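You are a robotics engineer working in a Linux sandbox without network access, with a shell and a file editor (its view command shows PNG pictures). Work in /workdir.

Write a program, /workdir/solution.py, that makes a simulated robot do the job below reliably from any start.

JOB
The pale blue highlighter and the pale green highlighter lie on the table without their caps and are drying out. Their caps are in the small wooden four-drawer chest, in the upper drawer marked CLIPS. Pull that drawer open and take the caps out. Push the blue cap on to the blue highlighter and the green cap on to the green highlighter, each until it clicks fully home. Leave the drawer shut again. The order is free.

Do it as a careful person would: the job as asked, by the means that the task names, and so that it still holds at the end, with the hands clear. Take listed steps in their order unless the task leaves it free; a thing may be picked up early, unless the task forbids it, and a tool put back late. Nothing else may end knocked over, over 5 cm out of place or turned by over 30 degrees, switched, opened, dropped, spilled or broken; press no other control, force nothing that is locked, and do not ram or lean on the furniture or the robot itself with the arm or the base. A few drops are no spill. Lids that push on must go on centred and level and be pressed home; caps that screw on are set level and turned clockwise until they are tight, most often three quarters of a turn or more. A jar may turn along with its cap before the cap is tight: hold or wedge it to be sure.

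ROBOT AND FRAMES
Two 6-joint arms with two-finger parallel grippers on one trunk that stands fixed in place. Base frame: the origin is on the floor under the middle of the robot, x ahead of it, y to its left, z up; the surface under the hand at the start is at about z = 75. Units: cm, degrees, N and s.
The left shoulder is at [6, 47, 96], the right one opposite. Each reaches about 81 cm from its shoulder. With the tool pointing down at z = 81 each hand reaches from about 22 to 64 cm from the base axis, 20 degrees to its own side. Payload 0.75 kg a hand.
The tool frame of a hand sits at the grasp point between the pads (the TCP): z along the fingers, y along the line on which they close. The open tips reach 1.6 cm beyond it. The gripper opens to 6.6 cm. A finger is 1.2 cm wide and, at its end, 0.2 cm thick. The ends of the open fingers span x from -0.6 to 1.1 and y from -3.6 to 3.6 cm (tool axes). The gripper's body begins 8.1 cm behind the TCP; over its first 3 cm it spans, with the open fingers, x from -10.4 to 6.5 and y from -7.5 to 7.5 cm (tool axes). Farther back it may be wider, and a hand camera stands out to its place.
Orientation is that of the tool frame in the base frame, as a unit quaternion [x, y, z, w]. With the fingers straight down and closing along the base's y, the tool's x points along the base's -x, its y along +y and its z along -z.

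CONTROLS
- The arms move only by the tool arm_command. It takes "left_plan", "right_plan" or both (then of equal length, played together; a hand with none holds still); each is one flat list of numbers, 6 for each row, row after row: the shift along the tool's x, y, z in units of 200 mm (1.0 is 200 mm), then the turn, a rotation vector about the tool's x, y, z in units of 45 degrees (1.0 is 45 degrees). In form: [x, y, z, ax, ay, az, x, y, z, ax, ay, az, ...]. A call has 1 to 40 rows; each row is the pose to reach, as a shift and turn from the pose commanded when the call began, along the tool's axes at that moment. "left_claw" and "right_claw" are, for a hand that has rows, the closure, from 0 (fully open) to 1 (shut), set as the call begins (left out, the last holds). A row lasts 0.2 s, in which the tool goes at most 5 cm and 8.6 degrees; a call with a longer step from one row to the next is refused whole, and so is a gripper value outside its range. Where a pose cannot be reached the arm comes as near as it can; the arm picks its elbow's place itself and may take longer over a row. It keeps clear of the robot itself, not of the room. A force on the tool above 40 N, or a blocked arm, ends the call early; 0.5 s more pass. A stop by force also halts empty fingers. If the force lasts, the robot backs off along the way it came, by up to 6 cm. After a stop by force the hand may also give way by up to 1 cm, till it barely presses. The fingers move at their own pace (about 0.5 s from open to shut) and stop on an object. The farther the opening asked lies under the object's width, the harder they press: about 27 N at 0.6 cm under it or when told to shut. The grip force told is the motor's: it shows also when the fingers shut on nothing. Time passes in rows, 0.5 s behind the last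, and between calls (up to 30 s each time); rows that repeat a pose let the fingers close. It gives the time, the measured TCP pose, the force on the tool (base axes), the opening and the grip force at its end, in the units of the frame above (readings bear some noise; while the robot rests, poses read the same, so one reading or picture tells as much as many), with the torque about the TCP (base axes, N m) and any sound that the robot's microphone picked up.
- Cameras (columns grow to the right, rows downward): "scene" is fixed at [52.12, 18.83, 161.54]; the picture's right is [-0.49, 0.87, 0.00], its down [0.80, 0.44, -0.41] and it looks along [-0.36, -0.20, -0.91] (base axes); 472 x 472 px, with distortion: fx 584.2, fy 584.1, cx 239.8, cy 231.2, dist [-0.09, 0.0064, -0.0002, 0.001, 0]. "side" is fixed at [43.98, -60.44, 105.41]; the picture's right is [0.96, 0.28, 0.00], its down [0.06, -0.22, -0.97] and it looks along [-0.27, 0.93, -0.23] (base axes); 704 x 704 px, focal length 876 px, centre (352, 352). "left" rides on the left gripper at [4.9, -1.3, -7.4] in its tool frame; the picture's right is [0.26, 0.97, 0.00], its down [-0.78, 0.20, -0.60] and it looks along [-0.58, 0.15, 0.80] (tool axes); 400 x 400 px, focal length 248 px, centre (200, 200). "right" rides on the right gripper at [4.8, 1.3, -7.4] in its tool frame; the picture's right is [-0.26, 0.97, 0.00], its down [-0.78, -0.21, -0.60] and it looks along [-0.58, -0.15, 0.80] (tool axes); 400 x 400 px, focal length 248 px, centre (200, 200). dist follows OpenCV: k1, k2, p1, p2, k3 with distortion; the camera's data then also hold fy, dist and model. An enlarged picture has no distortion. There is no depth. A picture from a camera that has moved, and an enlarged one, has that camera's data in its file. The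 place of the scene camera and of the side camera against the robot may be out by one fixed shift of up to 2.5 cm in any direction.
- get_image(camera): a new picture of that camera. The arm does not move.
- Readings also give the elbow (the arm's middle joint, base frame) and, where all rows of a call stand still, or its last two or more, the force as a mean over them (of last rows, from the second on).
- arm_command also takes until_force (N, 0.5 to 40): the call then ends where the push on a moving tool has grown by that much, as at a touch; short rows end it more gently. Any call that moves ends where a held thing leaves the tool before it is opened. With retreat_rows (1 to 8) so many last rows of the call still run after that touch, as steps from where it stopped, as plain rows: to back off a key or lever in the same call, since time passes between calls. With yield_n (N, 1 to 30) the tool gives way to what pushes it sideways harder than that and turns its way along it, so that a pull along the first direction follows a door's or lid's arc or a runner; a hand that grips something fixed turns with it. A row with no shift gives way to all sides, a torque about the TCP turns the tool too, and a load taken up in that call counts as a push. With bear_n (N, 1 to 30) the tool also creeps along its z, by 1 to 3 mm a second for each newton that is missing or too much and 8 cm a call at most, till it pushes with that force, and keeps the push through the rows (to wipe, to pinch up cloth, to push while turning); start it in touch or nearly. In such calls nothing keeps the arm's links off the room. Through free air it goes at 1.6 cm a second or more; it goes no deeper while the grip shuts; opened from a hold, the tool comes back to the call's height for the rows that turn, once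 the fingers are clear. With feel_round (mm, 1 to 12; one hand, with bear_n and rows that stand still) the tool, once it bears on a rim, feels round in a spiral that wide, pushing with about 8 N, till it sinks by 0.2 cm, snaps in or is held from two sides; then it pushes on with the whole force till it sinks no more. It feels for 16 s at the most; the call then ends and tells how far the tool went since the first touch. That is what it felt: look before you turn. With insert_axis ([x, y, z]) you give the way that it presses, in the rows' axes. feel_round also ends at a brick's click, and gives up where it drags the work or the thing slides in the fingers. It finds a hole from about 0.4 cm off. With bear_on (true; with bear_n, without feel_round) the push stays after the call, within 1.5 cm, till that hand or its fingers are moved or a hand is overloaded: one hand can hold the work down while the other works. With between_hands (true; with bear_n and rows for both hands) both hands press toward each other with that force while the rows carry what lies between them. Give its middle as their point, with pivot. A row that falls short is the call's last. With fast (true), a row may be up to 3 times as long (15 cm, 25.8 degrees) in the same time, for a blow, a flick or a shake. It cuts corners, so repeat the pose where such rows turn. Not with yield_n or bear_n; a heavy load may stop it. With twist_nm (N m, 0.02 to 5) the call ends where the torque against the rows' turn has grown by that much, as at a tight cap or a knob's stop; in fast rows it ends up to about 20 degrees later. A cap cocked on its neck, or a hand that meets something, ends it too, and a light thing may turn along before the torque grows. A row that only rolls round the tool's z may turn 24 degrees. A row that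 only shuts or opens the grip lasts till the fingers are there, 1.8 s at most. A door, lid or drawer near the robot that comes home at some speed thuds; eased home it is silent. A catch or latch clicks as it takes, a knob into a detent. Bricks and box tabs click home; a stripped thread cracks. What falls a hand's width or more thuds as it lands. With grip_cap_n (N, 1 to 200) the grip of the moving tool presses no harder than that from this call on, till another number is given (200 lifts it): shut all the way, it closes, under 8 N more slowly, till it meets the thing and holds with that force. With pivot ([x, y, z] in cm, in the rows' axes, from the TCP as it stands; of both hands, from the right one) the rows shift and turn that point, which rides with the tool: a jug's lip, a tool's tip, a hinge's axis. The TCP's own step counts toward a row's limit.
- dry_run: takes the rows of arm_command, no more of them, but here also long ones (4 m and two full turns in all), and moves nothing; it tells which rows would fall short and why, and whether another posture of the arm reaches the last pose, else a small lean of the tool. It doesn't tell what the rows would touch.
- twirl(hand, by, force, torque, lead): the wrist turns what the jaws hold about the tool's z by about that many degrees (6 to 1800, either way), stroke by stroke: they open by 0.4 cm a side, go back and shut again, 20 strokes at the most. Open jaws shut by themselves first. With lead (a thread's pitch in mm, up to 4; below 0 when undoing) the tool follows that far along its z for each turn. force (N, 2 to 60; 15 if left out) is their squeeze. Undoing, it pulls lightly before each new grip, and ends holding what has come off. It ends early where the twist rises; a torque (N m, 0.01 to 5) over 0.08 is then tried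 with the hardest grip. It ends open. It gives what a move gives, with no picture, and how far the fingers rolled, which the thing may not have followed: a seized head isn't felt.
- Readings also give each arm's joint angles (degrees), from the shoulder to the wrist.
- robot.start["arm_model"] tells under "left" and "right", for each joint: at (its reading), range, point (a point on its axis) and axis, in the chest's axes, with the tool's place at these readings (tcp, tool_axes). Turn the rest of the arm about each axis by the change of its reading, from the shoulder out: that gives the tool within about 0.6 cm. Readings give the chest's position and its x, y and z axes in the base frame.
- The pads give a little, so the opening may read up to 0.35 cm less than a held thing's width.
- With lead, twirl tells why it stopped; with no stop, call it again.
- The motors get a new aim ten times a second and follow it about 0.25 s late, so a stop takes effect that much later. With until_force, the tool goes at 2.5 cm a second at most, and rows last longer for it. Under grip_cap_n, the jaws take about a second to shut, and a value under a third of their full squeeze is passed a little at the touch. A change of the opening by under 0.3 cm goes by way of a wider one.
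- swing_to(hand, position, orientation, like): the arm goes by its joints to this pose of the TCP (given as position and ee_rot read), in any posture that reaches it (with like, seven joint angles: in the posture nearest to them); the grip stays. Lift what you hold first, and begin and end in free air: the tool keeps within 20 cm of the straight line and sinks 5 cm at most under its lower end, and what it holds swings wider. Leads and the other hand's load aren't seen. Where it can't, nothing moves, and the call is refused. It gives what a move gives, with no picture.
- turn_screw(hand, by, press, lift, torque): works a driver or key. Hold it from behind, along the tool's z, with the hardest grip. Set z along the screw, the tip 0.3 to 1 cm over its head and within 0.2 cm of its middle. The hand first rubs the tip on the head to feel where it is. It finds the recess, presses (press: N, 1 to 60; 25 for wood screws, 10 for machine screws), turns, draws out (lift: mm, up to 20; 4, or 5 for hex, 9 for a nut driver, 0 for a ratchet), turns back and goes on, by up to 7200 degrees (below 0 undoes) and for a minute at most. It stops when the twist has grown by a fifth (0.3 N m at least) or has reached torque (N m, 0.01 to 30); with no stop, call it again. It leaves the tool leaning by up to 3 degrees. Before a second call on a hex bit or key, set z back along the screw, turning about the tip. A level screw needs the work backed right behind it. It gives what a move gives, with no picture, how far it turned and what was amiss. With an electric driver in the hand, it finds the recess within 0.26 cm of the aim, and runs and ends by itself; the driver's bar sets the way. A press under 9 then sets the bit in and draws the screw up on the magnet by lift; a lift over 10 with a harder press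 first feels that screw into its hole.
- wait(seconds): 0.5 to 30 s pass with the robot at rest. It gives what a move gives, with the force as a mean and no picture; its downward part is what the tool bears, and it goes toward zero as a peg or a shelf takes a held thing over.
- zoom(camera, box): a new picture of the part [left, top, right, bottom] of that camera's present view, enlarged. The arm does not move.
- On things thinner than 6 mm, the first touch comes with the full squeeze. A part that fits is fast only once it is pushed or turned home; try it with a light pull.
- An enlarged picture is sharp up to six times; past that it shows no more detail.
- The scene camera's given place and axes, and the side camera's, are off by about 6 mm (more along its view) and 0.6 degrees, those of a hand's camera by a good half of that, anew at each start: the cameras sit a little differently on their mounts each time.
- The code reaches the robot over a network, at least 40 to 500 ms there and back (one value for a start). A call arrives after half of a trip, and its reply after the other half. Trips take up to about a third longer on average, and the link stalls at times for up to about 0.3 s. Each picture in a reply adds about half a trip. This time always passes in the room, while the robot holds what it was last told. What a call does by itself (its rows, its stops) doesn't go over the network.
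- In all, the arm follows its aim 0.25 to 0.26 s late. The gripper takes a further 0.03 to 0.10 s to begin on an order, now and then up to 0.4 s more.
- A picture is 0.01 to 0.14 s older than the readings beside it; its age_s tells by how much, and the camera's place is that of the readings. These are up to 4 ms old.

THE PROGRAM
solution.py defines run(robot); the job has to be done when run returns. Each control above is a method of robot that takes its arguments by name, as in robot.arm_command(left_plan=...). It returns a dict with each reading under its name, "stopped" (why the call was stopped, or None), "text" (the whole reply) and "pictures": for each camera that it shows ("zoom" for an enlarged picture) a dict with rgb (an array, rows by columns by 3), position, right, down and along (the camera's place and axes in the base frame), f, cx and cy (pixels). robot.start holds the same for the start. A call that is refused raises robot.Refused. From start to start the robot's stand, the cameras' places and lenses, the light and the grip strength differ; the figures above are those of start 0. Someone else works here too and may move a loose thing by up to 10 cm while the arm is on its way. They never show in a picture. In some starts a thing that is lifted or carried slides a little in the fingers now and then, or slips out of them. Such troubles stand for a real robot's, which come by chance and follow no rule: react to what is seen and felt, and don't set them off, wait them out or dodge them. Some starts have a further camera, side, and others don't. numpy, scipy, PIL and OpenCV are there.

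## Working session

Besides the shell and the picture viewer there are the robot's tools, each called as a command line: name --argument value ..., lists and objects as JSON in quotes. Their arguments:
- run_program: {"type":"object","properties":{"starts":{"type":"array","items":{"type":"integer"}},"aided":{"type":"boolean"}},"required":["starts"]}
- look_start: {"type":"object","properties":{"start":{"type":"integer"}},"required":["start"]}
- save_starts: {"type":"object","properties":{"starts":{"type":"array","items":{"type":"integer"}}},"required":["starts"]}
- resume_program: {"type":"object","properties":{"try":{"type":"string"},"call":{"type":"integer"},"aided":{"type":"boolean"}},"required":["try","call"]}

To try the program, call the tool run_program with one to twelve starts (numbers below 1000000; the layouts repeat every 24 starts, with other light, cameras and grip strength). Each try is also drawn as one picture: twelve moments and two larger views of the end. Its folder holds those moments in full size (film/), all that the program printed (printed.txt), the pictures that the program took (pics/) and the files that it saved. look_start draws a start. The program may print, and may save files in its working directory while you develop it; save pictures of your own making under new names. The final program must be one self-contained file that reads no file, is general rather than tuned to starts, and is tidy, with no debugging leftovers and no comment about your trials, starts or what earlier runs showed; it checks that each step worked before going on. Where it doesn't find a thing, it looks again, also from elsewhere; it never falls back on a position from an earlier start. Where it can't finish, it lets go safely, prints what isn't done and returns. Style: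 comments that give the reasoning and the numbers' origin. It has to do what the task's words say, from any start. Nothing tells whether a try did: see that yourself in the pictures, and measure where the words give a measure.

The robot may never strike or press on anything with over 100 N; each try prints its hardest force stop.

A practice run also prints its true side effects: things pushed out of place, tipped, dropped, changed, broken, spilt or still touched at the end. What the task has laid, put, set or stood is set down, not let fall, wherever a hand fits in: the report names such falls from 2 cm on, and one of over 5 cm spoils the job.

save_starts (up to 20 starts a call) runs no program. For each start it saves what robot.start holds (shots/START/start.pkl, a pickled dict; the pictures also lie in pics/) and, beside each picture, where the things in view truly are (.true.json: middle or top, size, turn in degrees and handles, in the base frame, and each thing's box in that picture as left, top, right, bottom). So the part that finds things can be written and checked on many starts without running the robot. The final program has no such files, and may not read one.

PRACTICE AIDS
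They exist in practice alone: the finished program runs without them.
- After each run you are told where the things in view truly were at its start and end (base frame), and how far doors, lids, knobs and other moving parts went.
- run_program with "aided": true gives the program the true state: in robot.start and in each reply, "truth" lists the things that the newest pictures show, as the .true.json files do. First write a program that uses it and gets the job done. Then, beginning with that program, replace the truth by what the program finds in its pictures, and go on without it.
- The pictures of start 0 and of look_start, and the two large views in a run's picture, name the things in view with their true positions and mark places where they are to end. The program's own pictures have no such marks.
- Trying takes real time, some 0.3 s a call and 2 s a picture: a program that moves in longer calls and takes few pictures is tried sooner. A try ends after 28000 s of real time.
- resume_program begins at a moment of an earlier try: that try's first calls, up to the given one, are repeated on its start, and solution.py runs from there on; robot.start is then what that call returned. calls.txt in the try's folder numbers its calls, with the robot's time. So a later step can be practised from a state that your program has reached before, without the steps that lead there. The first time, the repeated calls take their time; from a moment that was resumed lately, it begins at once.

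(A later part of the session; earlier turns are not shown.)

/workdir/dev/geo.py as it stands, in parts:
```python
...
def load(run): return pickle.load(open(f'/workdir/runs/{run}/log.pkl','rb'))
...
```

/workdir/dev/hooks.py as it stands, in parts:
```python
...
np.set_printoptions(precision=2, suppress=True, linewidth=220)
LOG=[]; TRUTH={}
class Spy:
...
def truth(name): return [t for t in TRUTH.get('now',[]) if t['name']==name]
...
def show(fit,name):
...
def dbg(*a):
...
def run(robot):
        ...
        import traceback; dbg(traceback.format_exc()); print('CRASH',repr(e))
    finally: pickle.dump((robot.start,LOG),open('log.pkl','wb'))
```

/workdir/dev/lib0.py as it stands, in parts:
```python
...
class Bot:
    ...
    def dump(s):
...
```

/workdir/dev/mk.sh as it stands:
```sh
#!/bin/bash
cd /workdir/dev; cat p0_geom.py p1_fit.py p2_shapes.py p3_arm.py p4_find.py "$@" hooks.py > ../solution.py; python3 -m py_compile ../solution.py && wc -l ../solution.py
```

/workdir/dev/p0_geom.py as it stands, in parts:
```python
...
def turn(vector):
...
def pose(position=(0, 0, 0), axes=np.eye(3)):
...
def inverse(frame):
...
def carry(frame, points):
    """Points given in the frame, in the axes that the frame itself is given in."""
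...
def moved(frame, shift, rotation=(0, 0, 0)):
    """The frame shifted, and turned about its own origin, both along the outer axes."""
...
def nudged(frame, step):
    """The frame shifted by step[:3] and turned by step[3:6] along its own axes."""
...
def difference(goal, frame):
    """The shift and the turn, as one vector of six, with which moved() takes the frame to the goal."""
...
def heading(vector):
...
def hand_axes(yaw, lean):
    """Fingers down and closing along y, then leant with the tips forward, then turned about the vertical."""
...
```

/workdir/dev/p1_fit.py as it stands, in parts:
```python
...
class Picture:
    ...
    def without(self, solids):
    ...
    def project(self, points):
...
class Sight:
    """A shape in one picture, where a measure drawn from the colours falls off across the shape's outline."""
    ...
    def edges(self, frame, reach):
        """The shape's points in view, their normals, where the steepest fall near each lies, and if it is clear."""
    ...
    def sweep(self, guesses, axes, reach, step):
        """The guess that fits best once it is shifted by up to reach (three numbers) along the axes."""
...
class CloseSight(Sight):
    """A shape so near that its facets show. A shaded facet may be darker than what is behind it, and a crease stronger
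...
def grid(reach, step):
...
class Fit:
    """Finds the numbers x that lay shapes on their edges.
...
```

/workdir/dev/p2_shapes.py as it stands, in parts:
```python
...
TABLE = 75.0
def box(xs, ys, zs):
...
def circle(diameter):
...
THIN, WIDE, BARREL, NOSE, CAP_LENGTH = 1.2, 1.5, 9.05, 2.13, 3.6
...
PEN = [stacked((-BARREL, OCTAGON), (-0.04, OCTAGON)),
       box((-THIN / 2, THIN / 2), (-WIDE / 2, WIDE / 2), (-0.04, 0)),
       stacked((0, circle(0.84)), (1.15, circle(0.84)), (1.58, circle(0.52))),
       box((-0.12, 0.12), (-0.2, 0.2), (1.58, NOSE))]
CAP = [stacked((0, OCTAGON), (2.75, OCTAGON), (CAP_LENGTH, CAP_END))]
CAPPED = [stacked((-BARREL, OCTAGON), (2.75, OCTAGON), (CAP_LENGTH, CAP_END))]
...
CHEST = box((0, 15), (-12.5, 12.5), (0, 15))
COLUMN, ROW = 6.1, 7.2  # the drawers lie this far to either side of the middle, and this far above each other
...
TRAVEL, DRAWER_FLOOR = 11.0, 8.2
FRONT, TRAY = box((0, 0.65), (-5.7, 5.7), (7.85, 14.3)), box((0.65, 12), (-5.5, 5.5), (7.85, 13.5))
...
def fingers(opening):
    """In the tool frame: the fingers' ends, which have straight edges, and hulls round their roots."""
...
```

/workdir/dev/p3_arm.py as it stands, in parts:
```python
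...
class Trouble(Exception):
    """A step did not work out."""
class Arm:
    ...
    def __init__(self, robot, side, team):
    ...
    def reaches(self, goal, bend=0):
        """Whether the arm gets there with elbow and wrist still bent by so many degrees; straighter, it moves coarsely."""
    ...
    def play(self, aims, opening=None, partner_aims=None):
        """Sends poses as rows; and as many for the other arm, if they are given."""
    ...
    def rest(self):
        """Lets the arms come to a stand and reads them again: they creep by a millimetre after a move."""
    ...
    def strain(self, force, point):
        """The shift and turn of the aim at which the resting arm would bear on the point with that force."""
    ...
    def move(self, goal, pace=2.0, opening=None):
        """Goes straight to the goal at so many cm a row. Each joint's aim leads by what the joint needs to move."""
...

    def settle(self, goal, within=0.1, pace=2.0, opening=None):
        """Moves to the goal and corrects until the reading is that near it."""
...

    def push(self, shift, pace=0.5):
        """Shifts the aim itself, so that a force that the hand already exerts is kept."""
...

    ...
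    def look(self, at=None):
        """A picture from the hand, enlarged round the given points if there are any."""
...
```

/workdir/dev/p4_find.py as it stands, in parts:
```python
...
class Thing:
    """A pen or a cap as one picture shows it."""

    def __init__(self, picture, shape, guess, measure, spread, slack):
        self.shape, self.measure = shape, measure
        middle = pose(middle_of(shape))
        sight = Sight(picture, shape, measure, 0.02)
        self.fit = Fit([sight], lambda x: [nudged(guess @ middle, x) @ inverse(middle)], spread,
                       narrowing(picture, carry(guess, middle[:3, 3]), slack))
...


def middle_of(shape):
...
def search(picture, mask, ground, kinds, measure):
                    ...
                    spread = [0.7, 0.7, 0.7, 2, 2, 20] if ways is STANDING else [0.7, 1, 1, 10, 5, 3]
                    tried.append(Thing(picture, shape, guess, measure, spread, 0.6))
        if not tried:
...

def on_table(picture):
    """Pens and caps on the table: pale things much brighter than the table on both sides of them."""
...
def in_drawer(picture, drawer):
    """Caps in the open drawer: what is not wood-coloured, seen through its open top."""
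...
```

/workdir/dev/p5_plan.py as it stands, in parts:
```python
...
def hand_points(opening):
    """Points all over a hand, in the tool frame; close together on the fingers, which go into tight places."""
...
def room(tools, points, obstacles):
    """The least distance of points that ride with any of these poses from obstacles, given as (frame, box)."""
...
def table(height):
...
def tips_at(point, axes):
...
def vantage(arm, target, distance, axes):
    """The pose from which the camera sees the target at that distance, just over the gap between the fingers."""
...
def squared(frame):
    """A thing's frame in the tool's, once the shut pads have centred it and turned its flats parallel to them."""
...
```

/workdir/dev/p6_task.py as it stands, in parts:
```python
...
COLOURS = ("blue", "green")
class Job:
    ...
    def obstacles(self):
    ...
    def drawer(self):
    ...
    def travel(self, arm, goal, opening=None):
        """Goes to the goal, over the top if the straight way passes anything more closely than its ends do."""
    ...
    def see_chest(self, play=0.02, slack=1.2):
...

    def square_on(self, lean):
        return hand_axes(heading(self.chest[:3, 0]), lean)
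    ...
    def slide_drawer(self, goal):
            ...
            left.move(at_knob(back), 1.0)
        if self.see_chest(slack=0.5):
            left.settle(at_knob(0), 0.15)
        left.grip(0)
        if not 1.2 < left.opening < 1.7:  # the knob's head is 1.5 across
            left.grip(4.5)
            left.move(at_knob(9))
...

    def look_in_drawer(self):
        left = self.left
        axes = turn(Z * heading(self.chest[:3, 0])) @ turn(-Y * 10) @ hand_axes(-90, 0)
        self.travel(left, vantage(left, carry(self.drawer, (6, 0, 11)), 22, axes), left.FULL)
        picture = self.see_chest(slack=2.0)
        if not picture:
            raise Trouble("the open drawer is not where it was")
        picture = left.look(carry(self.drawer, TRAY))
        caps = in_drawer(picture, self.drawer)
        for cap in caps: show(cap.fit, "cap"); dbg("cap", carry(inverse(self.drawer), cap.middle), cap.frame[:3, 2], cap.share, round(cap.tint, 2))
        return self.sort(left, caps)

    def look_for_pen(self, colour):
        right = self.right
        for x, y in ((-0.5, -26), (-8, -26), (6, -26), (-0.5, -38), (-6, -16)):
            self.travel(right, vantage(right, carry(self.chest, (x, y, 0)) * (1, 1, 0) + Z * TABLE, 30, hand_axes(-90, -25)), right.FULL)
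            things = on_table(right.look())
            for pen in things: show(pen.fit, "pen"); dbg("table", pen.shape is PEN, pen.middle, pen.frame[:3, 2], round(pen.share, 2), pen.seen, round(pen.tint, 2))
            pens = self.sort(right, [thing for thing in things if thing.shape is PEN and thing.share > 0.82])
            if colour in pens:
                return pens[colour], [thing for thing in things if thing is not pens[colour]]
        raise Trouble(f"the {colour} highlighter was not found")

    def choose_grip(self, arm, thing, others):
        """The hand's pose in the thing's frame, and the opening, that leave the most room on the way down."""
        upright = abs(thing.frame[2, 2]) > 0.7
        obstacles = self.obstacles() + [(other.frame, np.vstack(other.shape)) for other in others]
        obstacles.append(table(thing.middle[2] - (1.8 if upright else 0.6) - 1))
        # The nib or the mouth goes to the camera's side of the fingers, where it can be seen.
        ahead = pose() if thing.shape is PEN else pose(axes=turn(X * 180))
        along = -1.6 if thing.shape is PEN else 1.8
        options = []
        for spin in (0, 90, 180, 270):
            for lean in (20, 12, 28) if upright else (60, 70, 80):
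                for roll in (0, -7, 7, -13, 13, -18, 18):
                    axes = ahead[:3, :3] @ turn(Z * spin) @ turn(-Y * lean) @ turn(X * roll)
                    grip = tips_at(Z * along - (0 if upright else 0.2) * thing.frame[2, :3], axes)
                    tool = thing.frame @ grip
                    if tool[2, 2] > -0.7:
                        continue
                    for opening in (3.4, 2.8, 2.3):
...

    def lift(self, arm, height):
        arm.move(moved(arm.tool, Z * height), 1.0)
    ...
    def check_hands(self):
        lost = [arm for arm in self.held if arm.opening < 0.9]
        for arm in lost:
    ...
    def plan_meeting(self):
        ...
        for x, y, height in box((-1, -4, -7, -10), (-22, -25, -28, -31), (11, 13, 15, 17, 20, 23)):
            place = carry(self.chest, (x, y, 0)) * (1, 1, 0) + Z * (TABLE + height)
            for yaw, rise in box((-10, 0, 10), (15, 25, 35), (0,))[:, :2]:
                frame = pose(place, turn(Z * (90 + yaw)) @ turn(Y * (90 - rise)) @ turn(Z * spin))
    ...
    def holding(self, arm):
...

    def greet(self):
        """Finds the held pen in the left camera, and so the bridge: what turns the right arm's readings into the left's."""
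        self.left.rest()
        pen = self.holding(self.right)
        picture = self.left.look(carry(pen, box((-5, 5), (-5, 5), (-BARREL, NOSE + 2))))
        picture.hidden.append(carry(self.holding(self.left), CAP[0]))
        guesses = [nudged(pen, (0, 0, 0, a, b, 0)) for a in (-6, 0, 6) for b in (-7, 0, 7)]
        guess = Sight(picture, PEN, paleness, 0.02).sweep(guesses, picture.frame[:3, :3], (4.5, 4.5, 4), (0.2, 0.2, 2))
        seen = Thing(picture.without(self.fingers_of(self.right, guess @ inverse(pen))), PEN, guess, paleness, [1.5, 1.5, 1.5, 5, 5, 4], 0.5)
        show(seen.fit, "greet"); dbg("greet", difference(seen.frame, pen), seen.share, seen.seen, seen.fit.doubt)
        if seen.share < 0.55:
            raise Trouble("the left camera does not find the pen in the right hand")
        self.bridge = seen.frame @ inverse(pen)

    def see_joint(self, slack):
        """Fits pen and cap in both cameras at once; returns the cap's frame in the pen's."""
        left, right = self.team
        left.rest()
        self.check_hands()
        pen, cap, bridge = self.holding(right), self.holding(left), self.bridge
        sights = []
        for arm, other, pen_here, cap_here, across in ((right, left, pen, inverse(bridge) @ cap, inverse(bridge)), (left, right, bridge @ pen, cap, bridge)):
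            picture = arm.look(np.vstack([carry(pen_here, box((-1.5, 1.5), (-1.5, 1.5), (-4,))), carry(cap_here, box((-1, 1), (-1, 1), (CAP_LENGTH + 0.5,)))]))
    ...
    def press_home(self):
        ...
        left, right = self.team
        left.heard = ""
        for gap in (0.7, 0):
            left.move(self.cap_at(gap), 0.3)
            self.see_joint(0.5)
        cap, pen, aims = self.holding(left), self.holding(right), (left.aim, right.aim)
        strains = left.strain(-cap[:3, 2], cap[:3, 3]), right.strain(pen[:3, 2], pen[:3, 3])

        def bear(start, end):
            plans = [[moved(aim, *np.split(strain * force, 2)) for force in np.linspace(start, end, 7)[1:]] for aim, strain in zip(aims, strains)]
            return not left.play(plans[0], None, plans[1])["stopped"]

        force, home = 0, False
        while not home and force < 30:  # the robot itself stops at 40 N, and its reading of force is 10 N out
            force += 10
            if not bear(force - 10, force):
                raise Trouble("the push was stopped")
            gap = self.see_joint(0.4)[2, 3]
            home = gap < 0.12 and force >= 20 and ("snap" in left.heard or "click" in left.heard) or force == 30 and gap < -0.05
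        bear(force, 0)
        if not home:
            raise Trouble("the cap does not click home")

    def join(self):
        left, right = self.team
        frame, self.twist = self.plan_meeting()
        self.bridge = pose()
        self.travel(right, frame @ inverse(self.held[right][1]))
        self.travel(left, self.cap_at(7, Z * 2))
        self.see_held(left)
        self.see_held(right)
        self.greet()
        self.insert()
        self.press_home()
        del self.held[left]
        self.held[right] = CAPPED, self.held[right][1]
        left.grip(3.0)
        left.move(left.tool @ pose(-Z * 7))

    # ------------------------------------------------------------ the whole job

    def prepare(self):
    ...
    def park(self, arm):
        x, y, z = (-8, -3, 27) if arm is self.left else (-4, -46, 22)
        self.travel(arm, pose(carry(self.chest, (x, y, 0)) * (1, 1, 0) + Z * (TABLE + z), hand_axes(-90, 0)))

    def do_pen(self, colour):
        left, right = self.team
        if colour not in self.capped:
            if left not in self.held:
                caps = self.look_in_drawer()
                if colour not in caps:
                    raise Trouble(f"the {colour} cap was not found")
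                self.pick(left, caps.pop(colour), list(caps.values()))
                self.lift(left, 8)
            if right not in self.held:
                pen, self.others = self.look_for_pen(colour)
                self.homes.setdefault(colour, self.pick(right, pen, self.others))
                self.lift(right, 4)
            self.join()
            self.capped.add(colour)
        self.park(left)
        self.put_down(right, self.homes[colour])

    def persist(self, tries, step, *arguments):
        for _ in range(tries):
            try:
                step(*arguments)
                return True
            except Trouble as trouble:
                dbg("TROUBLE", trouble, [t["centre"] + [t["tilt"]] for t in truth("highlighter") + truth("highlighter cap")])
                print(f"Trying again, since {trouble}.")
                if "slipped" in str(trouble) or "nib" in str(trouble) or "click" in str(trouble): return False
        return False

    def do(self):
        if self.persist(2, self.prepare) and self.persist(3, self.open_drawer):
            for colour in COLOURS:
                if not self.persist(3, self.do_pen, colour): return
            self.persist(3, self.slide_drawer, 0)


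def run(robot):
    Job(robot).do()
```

View /workdir/pics/m.png

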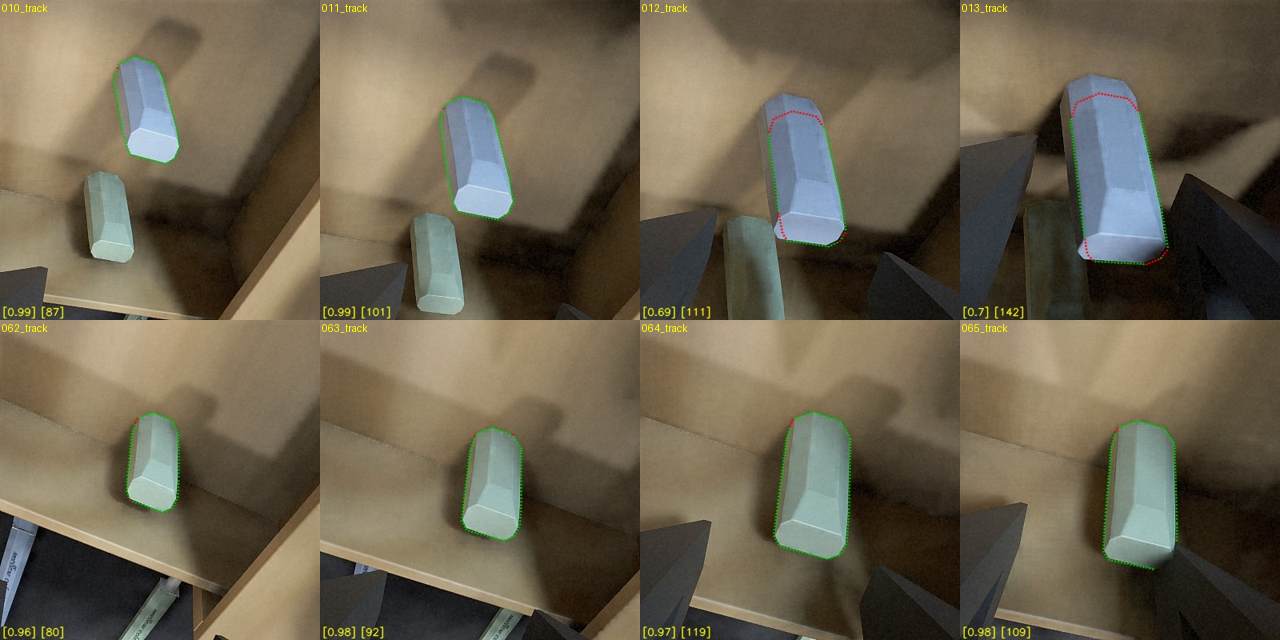

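```bash
cd /workdir/dev && cat > t20.py <<'EOF'
from rp import *
G=globals(); j,rb,log=setup(G,'019_start0')
# free room for the two caps with the true geometry
chest=pose((38.5,21.7,75)); j.chest=chest; j.out=11
for name,y in(('blue',0),('green',-4.1)):
    f=j.drawer@pose((7.5,y,DRAWER_FLOOR),turn(Z*90))
    print(name)
    for opening in (3.4,2.8):
      for lean in (12,20,28,35):
        row=[]
        for roll in (-25,-18,-13,-7,0,7,13,18):
            best=[]
            for spin in (0,180):
                axes=turn(X*180)@turn(Z*spin)@turn(-Y*lean)@turn(X*roll)
                tool=f@tips_at(Z*1.8,axes)
                if tool[1,0]>0:
                    fr=[room([moved(tool,Z*up) for up in(0,1.5,3,6)],hand_points(opening),[o]) for o in j.obstacles()]
                    row.append(f'{min(fr):5.2f}({np.argmin(fr)})')
        print(opening,lean,' '.join(row))
EOF
python3 t20.py
```

```text
blue
3.4 12 -0.03(5)  0.73(5)  0.68(2)  0.04(2) -0.52(2) -1.12(4) -2.23(4) -3.08(4)
3.4 20 -0.21(5)  0.58(5)  0.63(2)  0.02(2) -0.63(2) -1.38(3) -2.37(4) -3.26(4)
3.4 28 -0.25(5)  0.38(5)  0.38(3) -0.76(3) -1.78(3) -2.65(3) -3.49(3) -4.25(3)
3.4 35 -0.25(5)  0.01(9)  0.34(9) -0.76(3) -2.00(3) -3.20(3) -4.13(3) -4.82(3)
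2.8 12  0.23(5)  1.02(5)  0.96(2)  0.34(2) -0.30(2) -1.12(4) -2.23(4) -3.08(4)
2.8 20  0.06(5)  0.87(5)  0.92(2)  0.32(2) -0.46(3) -1.38(3) -2.37(4) -3.26(4)
2.8 28 -0.12(5)  0.53(9)  0.38(3) -0.76(3) -1.78(3) -2.65(3) -3.49(3) -4.25(3)
2.8 35 -0.31(5)  0.01(9)  0.34(9) -0.76(3) -2.00(3) -3.20(3) -4.13(3) -4.82(3)
green
3.4 12 -0.20(8) -0.19(8) -0.18(8) -0.03(8) -0.52(2) -1.12(4) -2.23(4) -3.08(4)
3.4 20 -0.21(5)  0.05(8)  0.25(8)  0.02(2) -0.63(2) -1.38(3) -2.37(4) -3.26(4)
3.4 28 -0.25(5) -0.22(5)  0.09(9) -0.76(3) -1.78(3) -2.65(3) -3.49(3) -4.25(3)
3.4 35 -0.25(5) -0.22(5) -0.18(9) -0.76(3) -2.00(3) -3.20(3) -4.13(3) -4.82(3)
2.8 12 -0.20(8) -0.18(8) -0.15(8) -0.02(8) -0.30(2) -1.12(4) -2.23(4) -3.08(4)
2.8 20 -0.19(8)  0.09(8)  0.28(8)  0.32(2) -0.46(3) -1.38(3) -2.37(4) -3.26(4)
2.8 28 -0.12(5) -0.22(5)  0.09(9) -0.76(3) -1.78(3) -2.65(3) -3.49(3) -4.25(3)
2.8 35 -0.31(5) -0.22(5) -0.18(9) -0.76(3) -2.00(3) -3.20(3) -4.13(3) -4.82(3)
```

```bash
cd /workdir/dev && cat > t21.py <<'EOF'
from rp import *
G=globals()
ims=[]
for run,n in (('019_start0',52),('019_start0',188),('019_start2',None)):
    j,rb,log=setup(G,run)
    if n is None: n=[i+1 for i,(k,a,r) in enumerate(log) if k=='zoom' and a['camera']=='left'][2]-1
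    rb.seek(n); p=j.left.look()
    ch={52:(36.4,22.24,74.04,-1.32,4.22,3.7),188:(36.4,22.24,74.04,-1.32,4.22,3.7)}.get(n,(43.87,17.98,75.2,2.6,-0.56,-2.2))
    chest=pose(ch[:3],turn(ch[3:])); drawer=chest@pose((-11,-COLUMN,0))
    D=[FRONT,box((0.65,12),(-5.5,-5.1),(7.85,13.5)),box((0.65,12),(5.1,5.5),(7.85,13.5))]
    s=CloseSight(p.without([carry(chest,CHEST)]),D)
    c=pose((5,0,12))
    fit=Fit([s],lambda x:[nudged(drawer@c,x)@inverse(c)],[1,1,1,3,3,3],(12,8,6,4,3,3))
    print(fit.x,fit.share,fit.seen)
    im=cv2.resize((255*(p.rgb[...,::-1]/255.)**.75).astype(np.uint8),None,fx=2.5,fy=2.5,interpolation=cv2.INTER_CUBIC)
    pts,nr,fd,cl=s.edges(fit.frames[0],3); px=p.project(carry(fit.frames[0],pts)); ok=cl&(abs(((px-fd)*nr).sum(1))<1.5)
    for q,o in zip(px,ok): cv2.circle(im,(int(q[0]*20-4),int(q[1]*20-4)),8,(0,200,0) if o else (0,0,255),-1,cv2.LINE_AA,3)
    ims.append(im[50:650,270:800])
cv2.imwrite('/workdir/pics/m.png',np.hstack(ims))
EOF
python3 t21.py
```

```text
[ 0.02  0.08  0.28 -0.55 -2.13  0.89] [0.74] [258]
[ 0.41  0.08  0.23  0.17 -6.69  0.57] [0.73] [245]
[ 0.05 -0.16  0.08 -0.31 -0.16 -1.65] [0.51] [180]
```

View /workdir/pics/m.png

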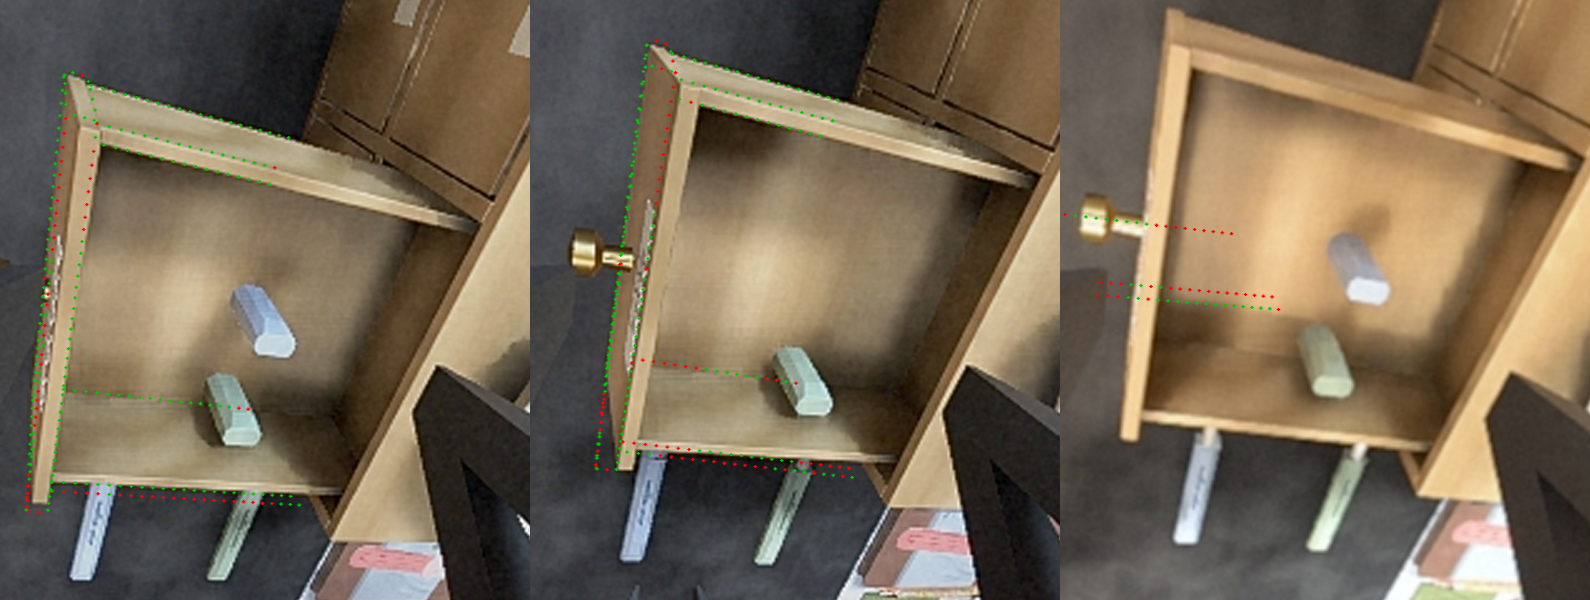

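```bash
cd /workdir/dev && cat > t21.py <<'EOF'
from rp import *
G=globals()
ims=[]
def solids(d):
    fw,ft,fh,fb,wo,wi,wh,fl=d
    return [box((0,ft),(-fw,fw),(fb,fh)),box((ft,14),(-wo,-wi),(fl,wh)),box((ft,14),(wi,wo),(fb,wh))]
d0=np.array([5.7,0.65,14.3,7.85,5.5,5.1,13.5,8.2])
cases=[]
for run,n,ch in (('019_start0',52,(36.4,22.24,74.04,-1.32,4.22,3.7)),('019_start0',188,(36.4,22.24,74.04,-1.32,4.22,3.7)),('018_start2',147,(43.87,17.98,75.2,2.6,-0.56,-2.2))):
    j,rb,log=setup(G,run)
    rb.seek(n); p=j.left.look()
    chest=pose(ch[:3],turn(ch[3:])); drawer=chest@pose((-11,-COLUMN,0))
    s=CloseSight(p,solids(d0)+[CHEST+(11,COLUMN,0)])
    c=pose((5,0,12)); best=None; rng=np.random.default_rng(0)
    for k in range(25):
        x0=rng.normal(size=6)*[.4,.4,.7,2.5,2.5,2]
        fit=Fit([s],lambda x:[nudged(drawer@c,x)@inverse(c)],[1,1,1,3,3,3],(10,6,4,3,3),x0)
        if best is None or fit.share[0]>best.share[0]: best=fit
    fit=best
    print(fit.x,fit.share,fit.seen)
    im=cv2.resize((255*(p.rgb[...,::-1]/255.)**.75).astype(np.uint8),None,fx=2.5,fy=2.5,interpolation=cv2.INTER_CUBIC)
    pts,nr,fd,cl=s.edges(fit.frames[0],3); px=p.project(carry(fit.frames[0],pts)); ok=cl&(abs(((px-fd)*nr).sum(1))<1.5)
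    for q,o in zip(px,ok): cv2.circle(im,(int(q[0]*20-4),int(q[1]*20-4)),8,(0,200,0) if o else (0,0,255),-1,cv2.LINE_AA,3)
    ims.append(im[0:650,270:800])
cv2.imwrite('/workdir/pics/m.png',np.hstack(ims))
EOF
python3 t21.py
```

```text
[ 0.09 -0.02 -0.26  0.35 -1.01  0.13] [0.8] [479]
[ 0.27 -0.18 -0.89 -3.42 -1.06 -0.16] [0.79] [456]
[ 0.34  0.09 -0.05 -0.68 -0.78  0.39] [0.84] [458]
```

View /workdir/pics/m.png

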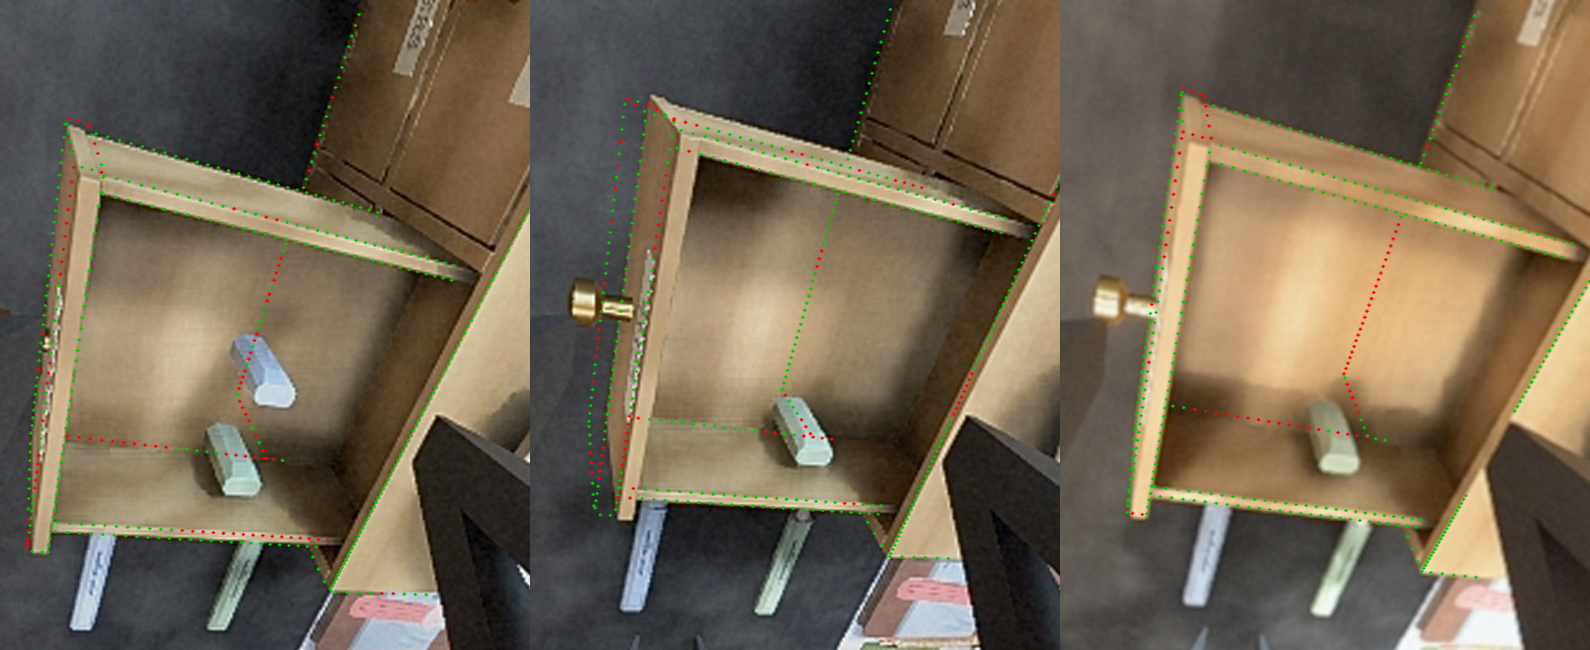

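```bash
cd /workdir/dev && cat > t22.py <<'EOF'
from rp import *
import re,time
G=globals()
for run in sys.argv[1:]:
    j,rb,log=setup(G,run)
    lines=open(f'/workdir/runs/{run}/dbg.txt').read().split('\n')
    prev=None
    for k,l in enumerate(lines):
        m=re.match(r'\[(\d+) t=\d+\] (\w+) \[([^\]]*)\]',l)
        if not m: continue
        n,what,v=int(m[1]),m[2],np.array(m[3].split(),float)
        if what=='chest': chest=pose(v[:3],turn(v[3:])); prev=None
        if what=='track' and log[n-1][1]['camera']=='left':
            rb.seek(n); p=j.left.look()
            if prev is None: prev=v
            t0=time.time()
            axes=chest[:3,:3]@turn(Z*90)
            s=CloseSight(p,CAP); slack=1.2
            gs=[pose(prev,turn(Z*yaw)@axes)@pose(-middle_of(CAP)) for yaw in(-6,0,6)]
            g=s.sweep(gs,p.frame[:3,:3],(slack,slack,1.2),(0.08,0.08,0.3))
            mid=pose(middle_of(CAP))
            fit=Fit([s],lambda x:[nudged(g@mid,x)@inverse(mid)],[1,1,1,2,2,4],(6,4,3,3))
            prev=carry(fit.frames[0],middle_of(CAP))
            print(n,v,l.split(']')[2],'->',prev,fit.x[3:],fit.share,fit.seen,round(time.time()-t0,2))
EOF
python3 t22.py 019_start0 019_start2
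```

```text
Traceback (most recent call last):
  File "/workdir/dev/t22.py", line 6, in <module>
    lines=open(f'/workdir/runs/{run}/dbg.txt').read().split('\n')
          ~~~~^^^^^^^^^^^^^^^^^^^^^^^^^^^^^^^^
FileNotFoundError: [Errno 2] No such file or directory: '/workdir/runs/<function run at 0x7f7a53c414e0>/dbg.txt'
```

```bash
cd /workdir/dev && sed -i 's/for run in/for rn in/; s/setup(G,run)/setup(G,rn)/; s/{run}/{rn}/' t22.py && python3 t22.py 019_start0 019_start2
```

```text
57 [34.53 15.61 84.77]  0.99 87 -> [34.82 15.36 84.32] [-0.38 -0.07  0.22] [0.8] [178] 0.34
60 [34.87 15.7  84.79]  0.99 101 -> [35.14 15.45 84.41] [-0.46 -0.04 -0.2 ] [0.83] [209] 0.34
63 [35.84 14.73 83.79]  0.69 111 -> [35.4  15.53 84.47] [-0.66  0.12  0.23] [0.8] [265] 0.41
66 [35.87 15.21 84.42]  0.7 142 -> [35.62 15.67 84.54] [-0.88  0.28  2.94] [0.77] [339] 0.5
69 [35.89 15.11 84.3 ]  0.72 129 -> [35.62 15.65 84.51] [-0.32 -1.08 -1.95] [0.77] [347] 0.46
72 [35.93 15.07 83.56]  0.74 137 -> [35.61 15.71 84.49] [-0.77  0.07  3.38] [0.76] [350] 0.44
193 [35.34 11.43 85.31]  0.96 80 -> [35.62 10.97 84.66] [-3.33 -1.6   1.51] [0.83] [152] 0.24
196 [35.64 11.52 85.34]  0.98 92 -> [35.86 11.17 84.8 ] [-2.67 -4.76  0.16] [0.88] [188] 0.23
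199 [35.86 11.55 85.23]  0.97 119 -> [36.   11.51 85.13] [-2.02 -2.17 -1.9 ] [0.59] [251] 0.37
202 [36.36 11.49 85.2 ]  0.98 109 -> [36.46 11.53 85.18] [-2.67 -0.57 -0.86] [0.63] [240] 0.34
205 [36.91 11.1  85.19]  0.98 117 -> [37.04 11.05 85.07] [-2.15 -1.84  0.52] [0.63] [259] 0.37
208 [37.32 10.93 85.19]  0.99 118 -> [37.54 10.59 84.77] [-2.1  -4.74 -3.41] [0.82] [256] 0.35
57 [40.22 10.99 84.5 ]  0.99 93 -> [40.49 11.01 84.56] [ 0.28  1.12 -0.83] [0.97] [191] 0.26
60 [40.12 10.82 84.6 ]  0.99 101 -> [40.39 10.82 84.65] [ 0.3   1.43 -1.32] [0.95] [219] 0.33
63 [40.11 10.7  84.62]  0.98 125 -> [40.36 10.73 84.71] [ 0.04  1.8  -1.48] [0.86] [280] 0.36
66 [40.09 10.62 84.64]  0.76 119 -> [40.35 10.62 84.72] [ 0.02  1.8  -1.28] [0.87] [293] 0.38
154 [40.13  7.14 84.72]  1.0 87 -> [40.43  7.11 84.59] [ 0.21  1.42 -0.48] [0.9] [174] 0.24
157 [40.03  6.95 84.69]  1.0 94 -> [40.33  6.9  84.61] [ 0.18  1.71 -1.13] [0.93] [194] 0.26
160 [40.01  6.84 84.66]  1.0 126 -> [40.3   6.78 84.61] [ 0.27  1.61 -0.61] [0.82] [266] 0.34
163 [39.98  6.7  84.6 ]  0.96 132 -> [40.25  6.69 84.62] [ 0.24  1.62 -2.95] [0.84] [270] 0.35
```

```bash
cd /workdir/dev && cp p6_task.py old_p6_a.py && python3 - <<'EOF'
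s=open('p6_task.py').read()
def between(a,b,new):
    global s
    i=s.index(a); k=s.index(b,i); s=s[:i]+new+s[k:]
def rep(a,b):
    global s
    assert s.count(a)==1,(a,s.count(a)); s=s.replace(a,b)
rep("""        if self.see_chest(slack=0.5):
            left.settle(at_knob(0), 0.15)
        left.grip(0)
        if not 1.2 < left.opening < 1.7:  # the knob's head is 1.5 across
""","""        if self.see_chest(slack=0.5) and np.linalg.norm((at_knob(0) - left.tool)[:3, 3]) > 0.2:
            left.move(at_knob(0))
        left.grip(0)
        if not 0.8 < left.opening < 1.8:  # the knob's head is 1.5 across, and the pads give
""")
between("    def look_in_drawer","    def lift(",'''    def look_in_drawer(self):
        left = self.left
        self.open_drawer()
        axes = turn(Z * heading(self.chest[:3, 0])) @ turn(-Y * 10) @ hand_axes(-90, 0)
        self.travel(left, vantage(left, carry(self.drawer, (6, 0, 11)), 22, axes), left.FULL)
        if not self.see_chest(play=0.6, slack=2.0):
            raise Trouble("the open drawer is not where it was")
        caps = in_drawer(left.look(carry(self.drawer, TRAY)), self.drawer)
        for cap in caps: show(cap.fit, "cap"); dbg("cap", carry(inverse(self.drawer), cap.middle), cap.frame[:3, 2], round(cap.share, 2), round(cap.tint, 2))
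        return caps

    def look_at_table(self, arm, x, y):
        axes = hand_axes(-90, -25) if arm is self.right else hand_axes(-90, 5)
        self.travel(arm, vantage(arm, self.on_table(x, y), 30, axes), arm.FULL)
        things = on_table(arm.look())
        for pen in things: show(pen.fit, "pen"); dbg("table", arm.side, len(pen.shape), pen.shape is CAP, pen.middle, pen.frame[:3, 2], round(pen.share, 2), pen.seen, round(pen.tint, 2))
        return things

    def find(self, shape, colour):
        """The thing of that shape and colour, and what else lies near it."""
        left, right = self.team
        views = [(right, place) for place in ((-0.5, -26), (-8, -26), (6, -26), (-0.5, -38), (-6, -16))]
        views = [(left, None)] * (shape is CAP) + views + [(left, place) for place in ((-8, -10), (-8, 2))]
        for arm, place in views:
            if arm in self.held:
                continue
            things = self.look_at_table(arm, *place) if place else self.look_in_drawer()
            found = self.sort(arm, [thing for thing in things if thing.shape is shape and thing.share > 0.8]).get(colour)
            if found:
                return found, [thing for thing in things if thing is not found]
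        raise Trouble(f"the {colour} {'cap' if shape is CAP else 'highlighter'} was not found")

    def choose_grip(self, arm, thing, others):
        """The hand's pose in the thing's frame, and the opening, that leave the most room on the way down."""
        upright = abs(thing.frame[2, 2]) > 0.7
        obstacles = self.obstacles() + [(other.frame, np.vstack(other.shape)) for other in others]
        obstacles.append(table(thing.middle[2] - (1.8 if upright else 0.6) - 1))
        # The nib or the mouth goes to the camera's side of the fingers, where it can be seen.
        ahead = pose(axes=turn(X * 180)) if thing.shape is CAP else pose()
        along = 1.8 if thing.shape is CAP else -1.6
        options = []
        for spin in (0, 90, 180, 270):
            for lean in (20, 15, 25) if upright else (53,) if thing.shape is CAP else (60, 70, 80):
                for roll in (0, -7, 7, -13, 13, -18, 18):
                    upright_axes = ahead[:3, :3] @ turn(Z * spin)
                    axes = upright_axes @ turn(X * roll) @ turn(-Y * lean)
                    grip = tips_at(Z * along + (0.15 * upright_axes[:, 0] if upright else -0.2 * thing.frame[2, :3]), axes)
                    tool = thing.frame @ grip
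                    if tool[2, 2] > -0.7:
                        continue
                    for opening in (3.4, 2.8, 2.3):
                        free = room([moved(tool, Z * up) for up in (0, 1.5, 3, 6)], hand_points(opening), obstacles)
                        worth = (min(free, 0.6) + 0.12 * opening - 0.006 * abs(roll) - 0.004 * abs(lean - (20 if upright else 60))
                                 - 0.2 * (spin % 180 > 0) + 0.2 * tool[1, 0] * upright)
                        options.append((worth, free, grip, opening, (spin, lean, roll)))
        for worth, free, grip, opening, what in sorted(options, key=lambda option: -option[0])[:60]:
            if free > 0.05 and arm.reaches(thing.frame @ grip):
                dbg("grip", what, opening, round(free, 2))
                return grip, opening
        raise Trouble("there is no room for the fingers")

    def track(self, arm, thing, slack, hidden=()):
        """The thing found anew within slack of where it was; or None."""
        picture = arm.look(carry(thing.frame, np.vstack(thing.shape))[:, None] + box(*[(-slack - 0.5, slack + 0.5)] * 3)).without(hidden)
        sight = CloseSight(picture, CAP) if thing.shape is CAP else Sight(picture, thing.shape, brightness, 0.02)
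        middle = pose(middle_of(thing.shape))
        guesses = [moved(thing.frame @ middle, 0, Z * yaw) @ inverse(middle) for yaw in (-4, 0, 4)]
        step = max(0.08, slack / 20)
        guess = sight.sweep(guesses, picture.frame[:3, :3], (slack, slack, min(slack, 1.5)), (step, step, 0.3))
        thing = Thing(sight, guess, [1, 1, 1, 2, 2, 4] if thing.shape is CAP else [1, 1, 1, 3, 3, 0.1], 0.3)
        show(thing.fit, "track"); dbg("track", thing.middle, round(thing.share, 2), thing.seen, round(thing.tint, 2))
        return thing if thing.share > (0.6 if thing.shape is CAP else 0.8) else None

    def pick(self, arm, thing, others):
        """Comes down on the thing, looking again at every stage, and grips it. Returns where it lies."""
        grip, opening = self.choose_grip(arm, thing, others)
        first, blocked = thing, False
        self.travel(arm, moved(thing.frame @ grip, Z * 9), 4.5)
        for height, slack in ((5, 2.0 if thing.shape is CAP else 4.0), (2.5, 1.2), (0, 0.6), (0, 0.6), (0, 0.4), (None, 0.4)):
            hidden = [carry(other.frame, other.shape[0]) + thing.middle - first.middle for other in others]
            thing = self.track(arm, thing, slack, hidden)
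            if thing is None:
                arm.move(moved(arm.tool, Z * 6))
                raise Trouble("it is no longer where it was seen")
            dbg("   miss", difference(thing.frame @ grip, arm.tool))
            if height is None or np.linalg.norm((thing.frame @ grip - arm.tool)[:3, 3]) < 0.22:
                break
            goal = moved(thing.frame @ grip, Z * height)
            if arm.move(goal, 1.0, opening)["stopped"] or arm.tool[2, 3] > goal[2, 3] + 0.8:
                arm.move(moved(arm.tool, Z * 6))
                raise Trouble("something is in the fingers' way")
        self.held[arm] = thing.shape, squared(inverse(arm.tool) @ thing.frame)
        arm.grip(0)
        dbg("shut", arm.opening)
        if not 0.9 < arm.opening < 1.75:
            del self.held[arm]
            arm.grip(opening)
            arm.move(moved(arm.tool, Z * 9))
            raise Trouble("the fingers missed it")
        return self.holding(arm)

''')
rep("arm.opening < 0.9]","arm.opening < 0.7]")
rep("""    def square_on(self""","""    def on_table(self, x, y, height=0):
        return carry(self.chest, (x, y, 0)) * (1, 1, 0) + Z * (TABLE + height)

    def square_on(self""")
rep("place = carry(self.chest, (x, y, 0)) * (1, 1, 0) + Z * (TABLE + height)","place = self.on_table(x, y, height)")
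rep("pose(carry(self.chest, (x, y, 0)) * (1, 1, 0) + Z * (TABLE + z), hand_axes","pose(self.on_table(x, y, z), hand_axes")
rep("(15, 25, 35), (0,)","(5, 15, 25, 35), (0,)")
between("    def greet(self","    def see_joint",'''    def greet(self):
        """Finds the held pen in the left camera, and so the bridge: what turns the right arm's readings into the left's.
        It is seen nearly end on, so its distance is taken from two heights."""
        left, right = self.team
        self.bridge, pictures = pose(), []
        for height in (6, 1.5):
            self.travel(left, self.cap_at(7, Z * height))
            picture = left.look(carry(self.holding(right), box((-4, 4), (-4, 4), (-6, NOSE + 2))))
            pictures.append(picture.without([carry(self.holding(left), CAP[0])]))
        pen = self.holding(right)
        shape = PEN + [carry(inverse(self.held[right][1]), end) for end in fingers(right.opening)[0]]
        sights = [CloseSight(picture, shape) for picture in pictures]
        shifts = grid([4.5] * 3, [0.25] * 3)
        scores = sum(sight.scores(pen, shifts, 0.25) for sight in sights)
        guess = moved(pen, shifts[scores.argmax()])
        fit = Fit(sights, lambda x: [nudged(guess, x)] * 2, [0.5, 0.5, 0.5, 5, 5, 4], (12, 9, 6, 4, 3, 3))
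        show(fit, "greet"); dbg("greet", difference(fit.frames[0], pen), fit.share, fit.seen, fit.doubt)
        if fit.share.mean() < 0.45:
            raise Trouble("the left camera does not find the pen in the right hand")
        self.bridge = fit.frames[0] @ inverse(pen)

''')
between("        left.heard = \"\"","    # ------------------------------------------------------------ the whole job",'''        left.heard = ""
        for gap in (0.7, 0.1):
            left.move(self.cap_at(gap), 0.3)
            self.see_joint(0.5)
        cap, pen, aims = self.holding(left), self.holding(right), (left.aim, right.aim)
        strains = left.strain(-cap[:3, 2], cap[:3, 3]), right.strain(pen[:3, 2], pen[:3, 3])

        def bear(start, end):
            plans = [[moved(aim, *np.split(strain * force, 2)) for force in np.linspace(start, end, 7)[1:]] for aim, strain in zip(aims, strains)]
            stopped = left.play(plans[0], None, plans[1])["stopped"]
            left.rest()
            self.check_hands()
            if stopped:
                raise Trouble("the push was stopped")

        force = 0
        while not self.clicked():
            if force == 30:  # the robot itself stops at 40 N, and its reading of force is 10 N out
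                bear(force, 0)
                raise Trouble("the cap does not click home")
            force += 6
            bear(force - 6, force)
        bear(force, force + 3)
        self.see_joint(0.3)
        bear(force + 3, force / 2)  # the cap comes off at a light pull, so some push stays till the fingers are open

    def clicked(self):
        heard = self.left.heard
        return max(heard.rfind("snap"), heard.rfind("click")) > heard.rfind("pop")

    def join(self):
        left, right = self.team
        frame, self.twist = self.plan_meeting()
        self.bridge = pose()
        self.travel(right, frame @ inverse(self.held[right][1]))
        self.see_held(right)
        self.travel(left, self.cap_at(7, Z * 6))
        self.see_held(left)
        self.greet()
        try:
            self.insert()
            self.press_home()
            del self.held[left]
            left.grip(3.0)
        except Trouble:
            left.move(moved(left.tool, (self.bridge @ frame)[:3, 2] * 7), 1.0)
            raise
        left.move(left.tool @ pose(-Z * 7))
        if not self.clicked():
            raise Trouble("the cap has come off again")
        self.held[right] = CAPPED, self.held[right][1]

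''')
between("    def do_pen","def run(",'''    def do_pen(self, colour):
        left, right = self.team
        if colour not in self.capped:
            if left not in self.held:
                if right in self.held:
                    self.put_down(right, self.homes[colour])
                self.pick(left, *self.find(CAP, colour))
                self.lift(left, 8)
            if right not in self.held:
                self.park(left)
                pen, self.others = self.find(PEN, colour)
                self.homes.setdefault(colour, self.pick(right, pen, self.others))
                self.lift(right, 4)
            self.join()
            self.capped.add(colour)
        self.park(left)
        if right in self.held:
            self.put_down(right, self.homes[colour])
        pen, _ = self.find(CAPPED, colour)
        dbg("laid", pen.middle - carry(self.homes[colour], middle_of(CAPPED)))

    def persist(self, tries, step, *arguments):
        for _ in range(tries):
            try:
                step(*arguments)
                return True
            except Trouble as trouble:
                dbg("TROUBLE", trouble, [t["centre"] + [t["yaw"], t["tilt"]] for t in truth("highlighter") + truth("highlighter cap")])
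                print(f"Trying again, since {trouble}.")
        return False

    def do(self):
        if self.persist(2, self.prepare) and self.persist(3, self.open_drawer):
            for colour in COLOURS:
                if not self.persist(5, self.do_pen, colour): return
            self.persist(3, self.slide_drawer, 0)


''')
rep("""        x, y, z = (-8, -3, 27) if arm is self.left else (-4, -46, 22)
""","""        x, y, z = (-8, -3, 27) if arm is self.left else (-4, -46, 22)
        if arm in self.held and arm.tool[1, 3] > self.on_table(0, -12)[1]:
            return
""")
open('p6_task.py','w').write(s)

s=open('p4_find.py').read()
rep('''    def __init__(self, picture, shape, guess, measure, spread, slack):
        self.shape, self.measure = shape, measure
        middle = pose(middle_of(shape))
        sight = Sight(picture, shape, measure, 0.02)
''','''    def __init__(self, sight, guess, spread, slack):
        picture, shape = sight.picture, sight.solids
        self.shape, middle = shape, pose(middle_of(shape))
''')
rep("Thing(picture, shape, guess, measure, spread, 0.6)","Thing(Sight(picture, shape, measure, 0.02), guess, spread, 0.6)")
open('p4_find.py','w').write(s)

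s=open('p3_arm.py').read()
between("    def settle(","    def push(","")
open('p3_arm.py','w').write(s)

s=open('hooks.py').read()
rep("            s.n+=1\n","""            s.n+=1
            if JOB and k in('zoom','get_image'):
                j=JOB[0]; STATE[s.n]=dict(mounts=[a.mount for a in j.team],held={a.side:(SHAPES.index(id(v[0])),v[1]) for a,v in j.held.items()},bridge=j.bridge,twist=j.twist,chest=j.chest,out=j.out)
""")
rep("LOG=[]; TRUTH={}","""LOG=[]; TRUTH={}; STATE={}; JOB=[]; SHAPES=[id(PEN),id(CAP),id(CAPPED)]
_job_init=Job.__init__
def _spy_job(self,robot): _job_init(self,robot); JOB[:]=[self]
Job.__init__=_spy_job""")
rep("finally: pickle.dump((robot.start,LOG),open('log.pkl','wb'))","finally: pickle.dump((robot.start,LOG),open('log.pkl','wb')); pickle.dump(STATE,open('state.pkl','wb'))")
open('hooks.py','w').write(s)

s=open('rp.py').read()
rep("            s.n=n-1\n","""            s.n=n-1
            f=f'/workdir/runs/{run}/state.pkl'
            if os.path.exists(f):
                S=pickle.load(open(f,'rb')); t=S[min(k for k in S if k>=n)]
                for a,m in zip(j.team,t['mounts']): a.mount=m
                j.held={a:([G['PEN'],G['CAP'],G['CAPPED']][t['held'][a.side][0]],t['held'][a.side][1]) for a in j.team if a.side in t['held']}
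                j.bridge,j.twist,j.chest,j.out=t['bridge'],t['twist'],t['chest'],t['out']
""")
open('rp.py','w').write(s)
EOF
./mk.sh p5_plan.py p6_task.py; cat > s.sh <<'EOF'
#!/bin/bash
# short account of each start of a run
for d in /workdir/runs/$1_*; do echo "== $(basename $d) $(tail -1 $d/calls.txt)"; grep -h "TROUBLE\|STOP\|SOUND\|Error\|laid" $d/dbg.txt | sed 's/  */ /g' | cut -c1-${2:-230}; done
EOF
chmod +x s.sh
```

```text
1367 ../solution.py
```

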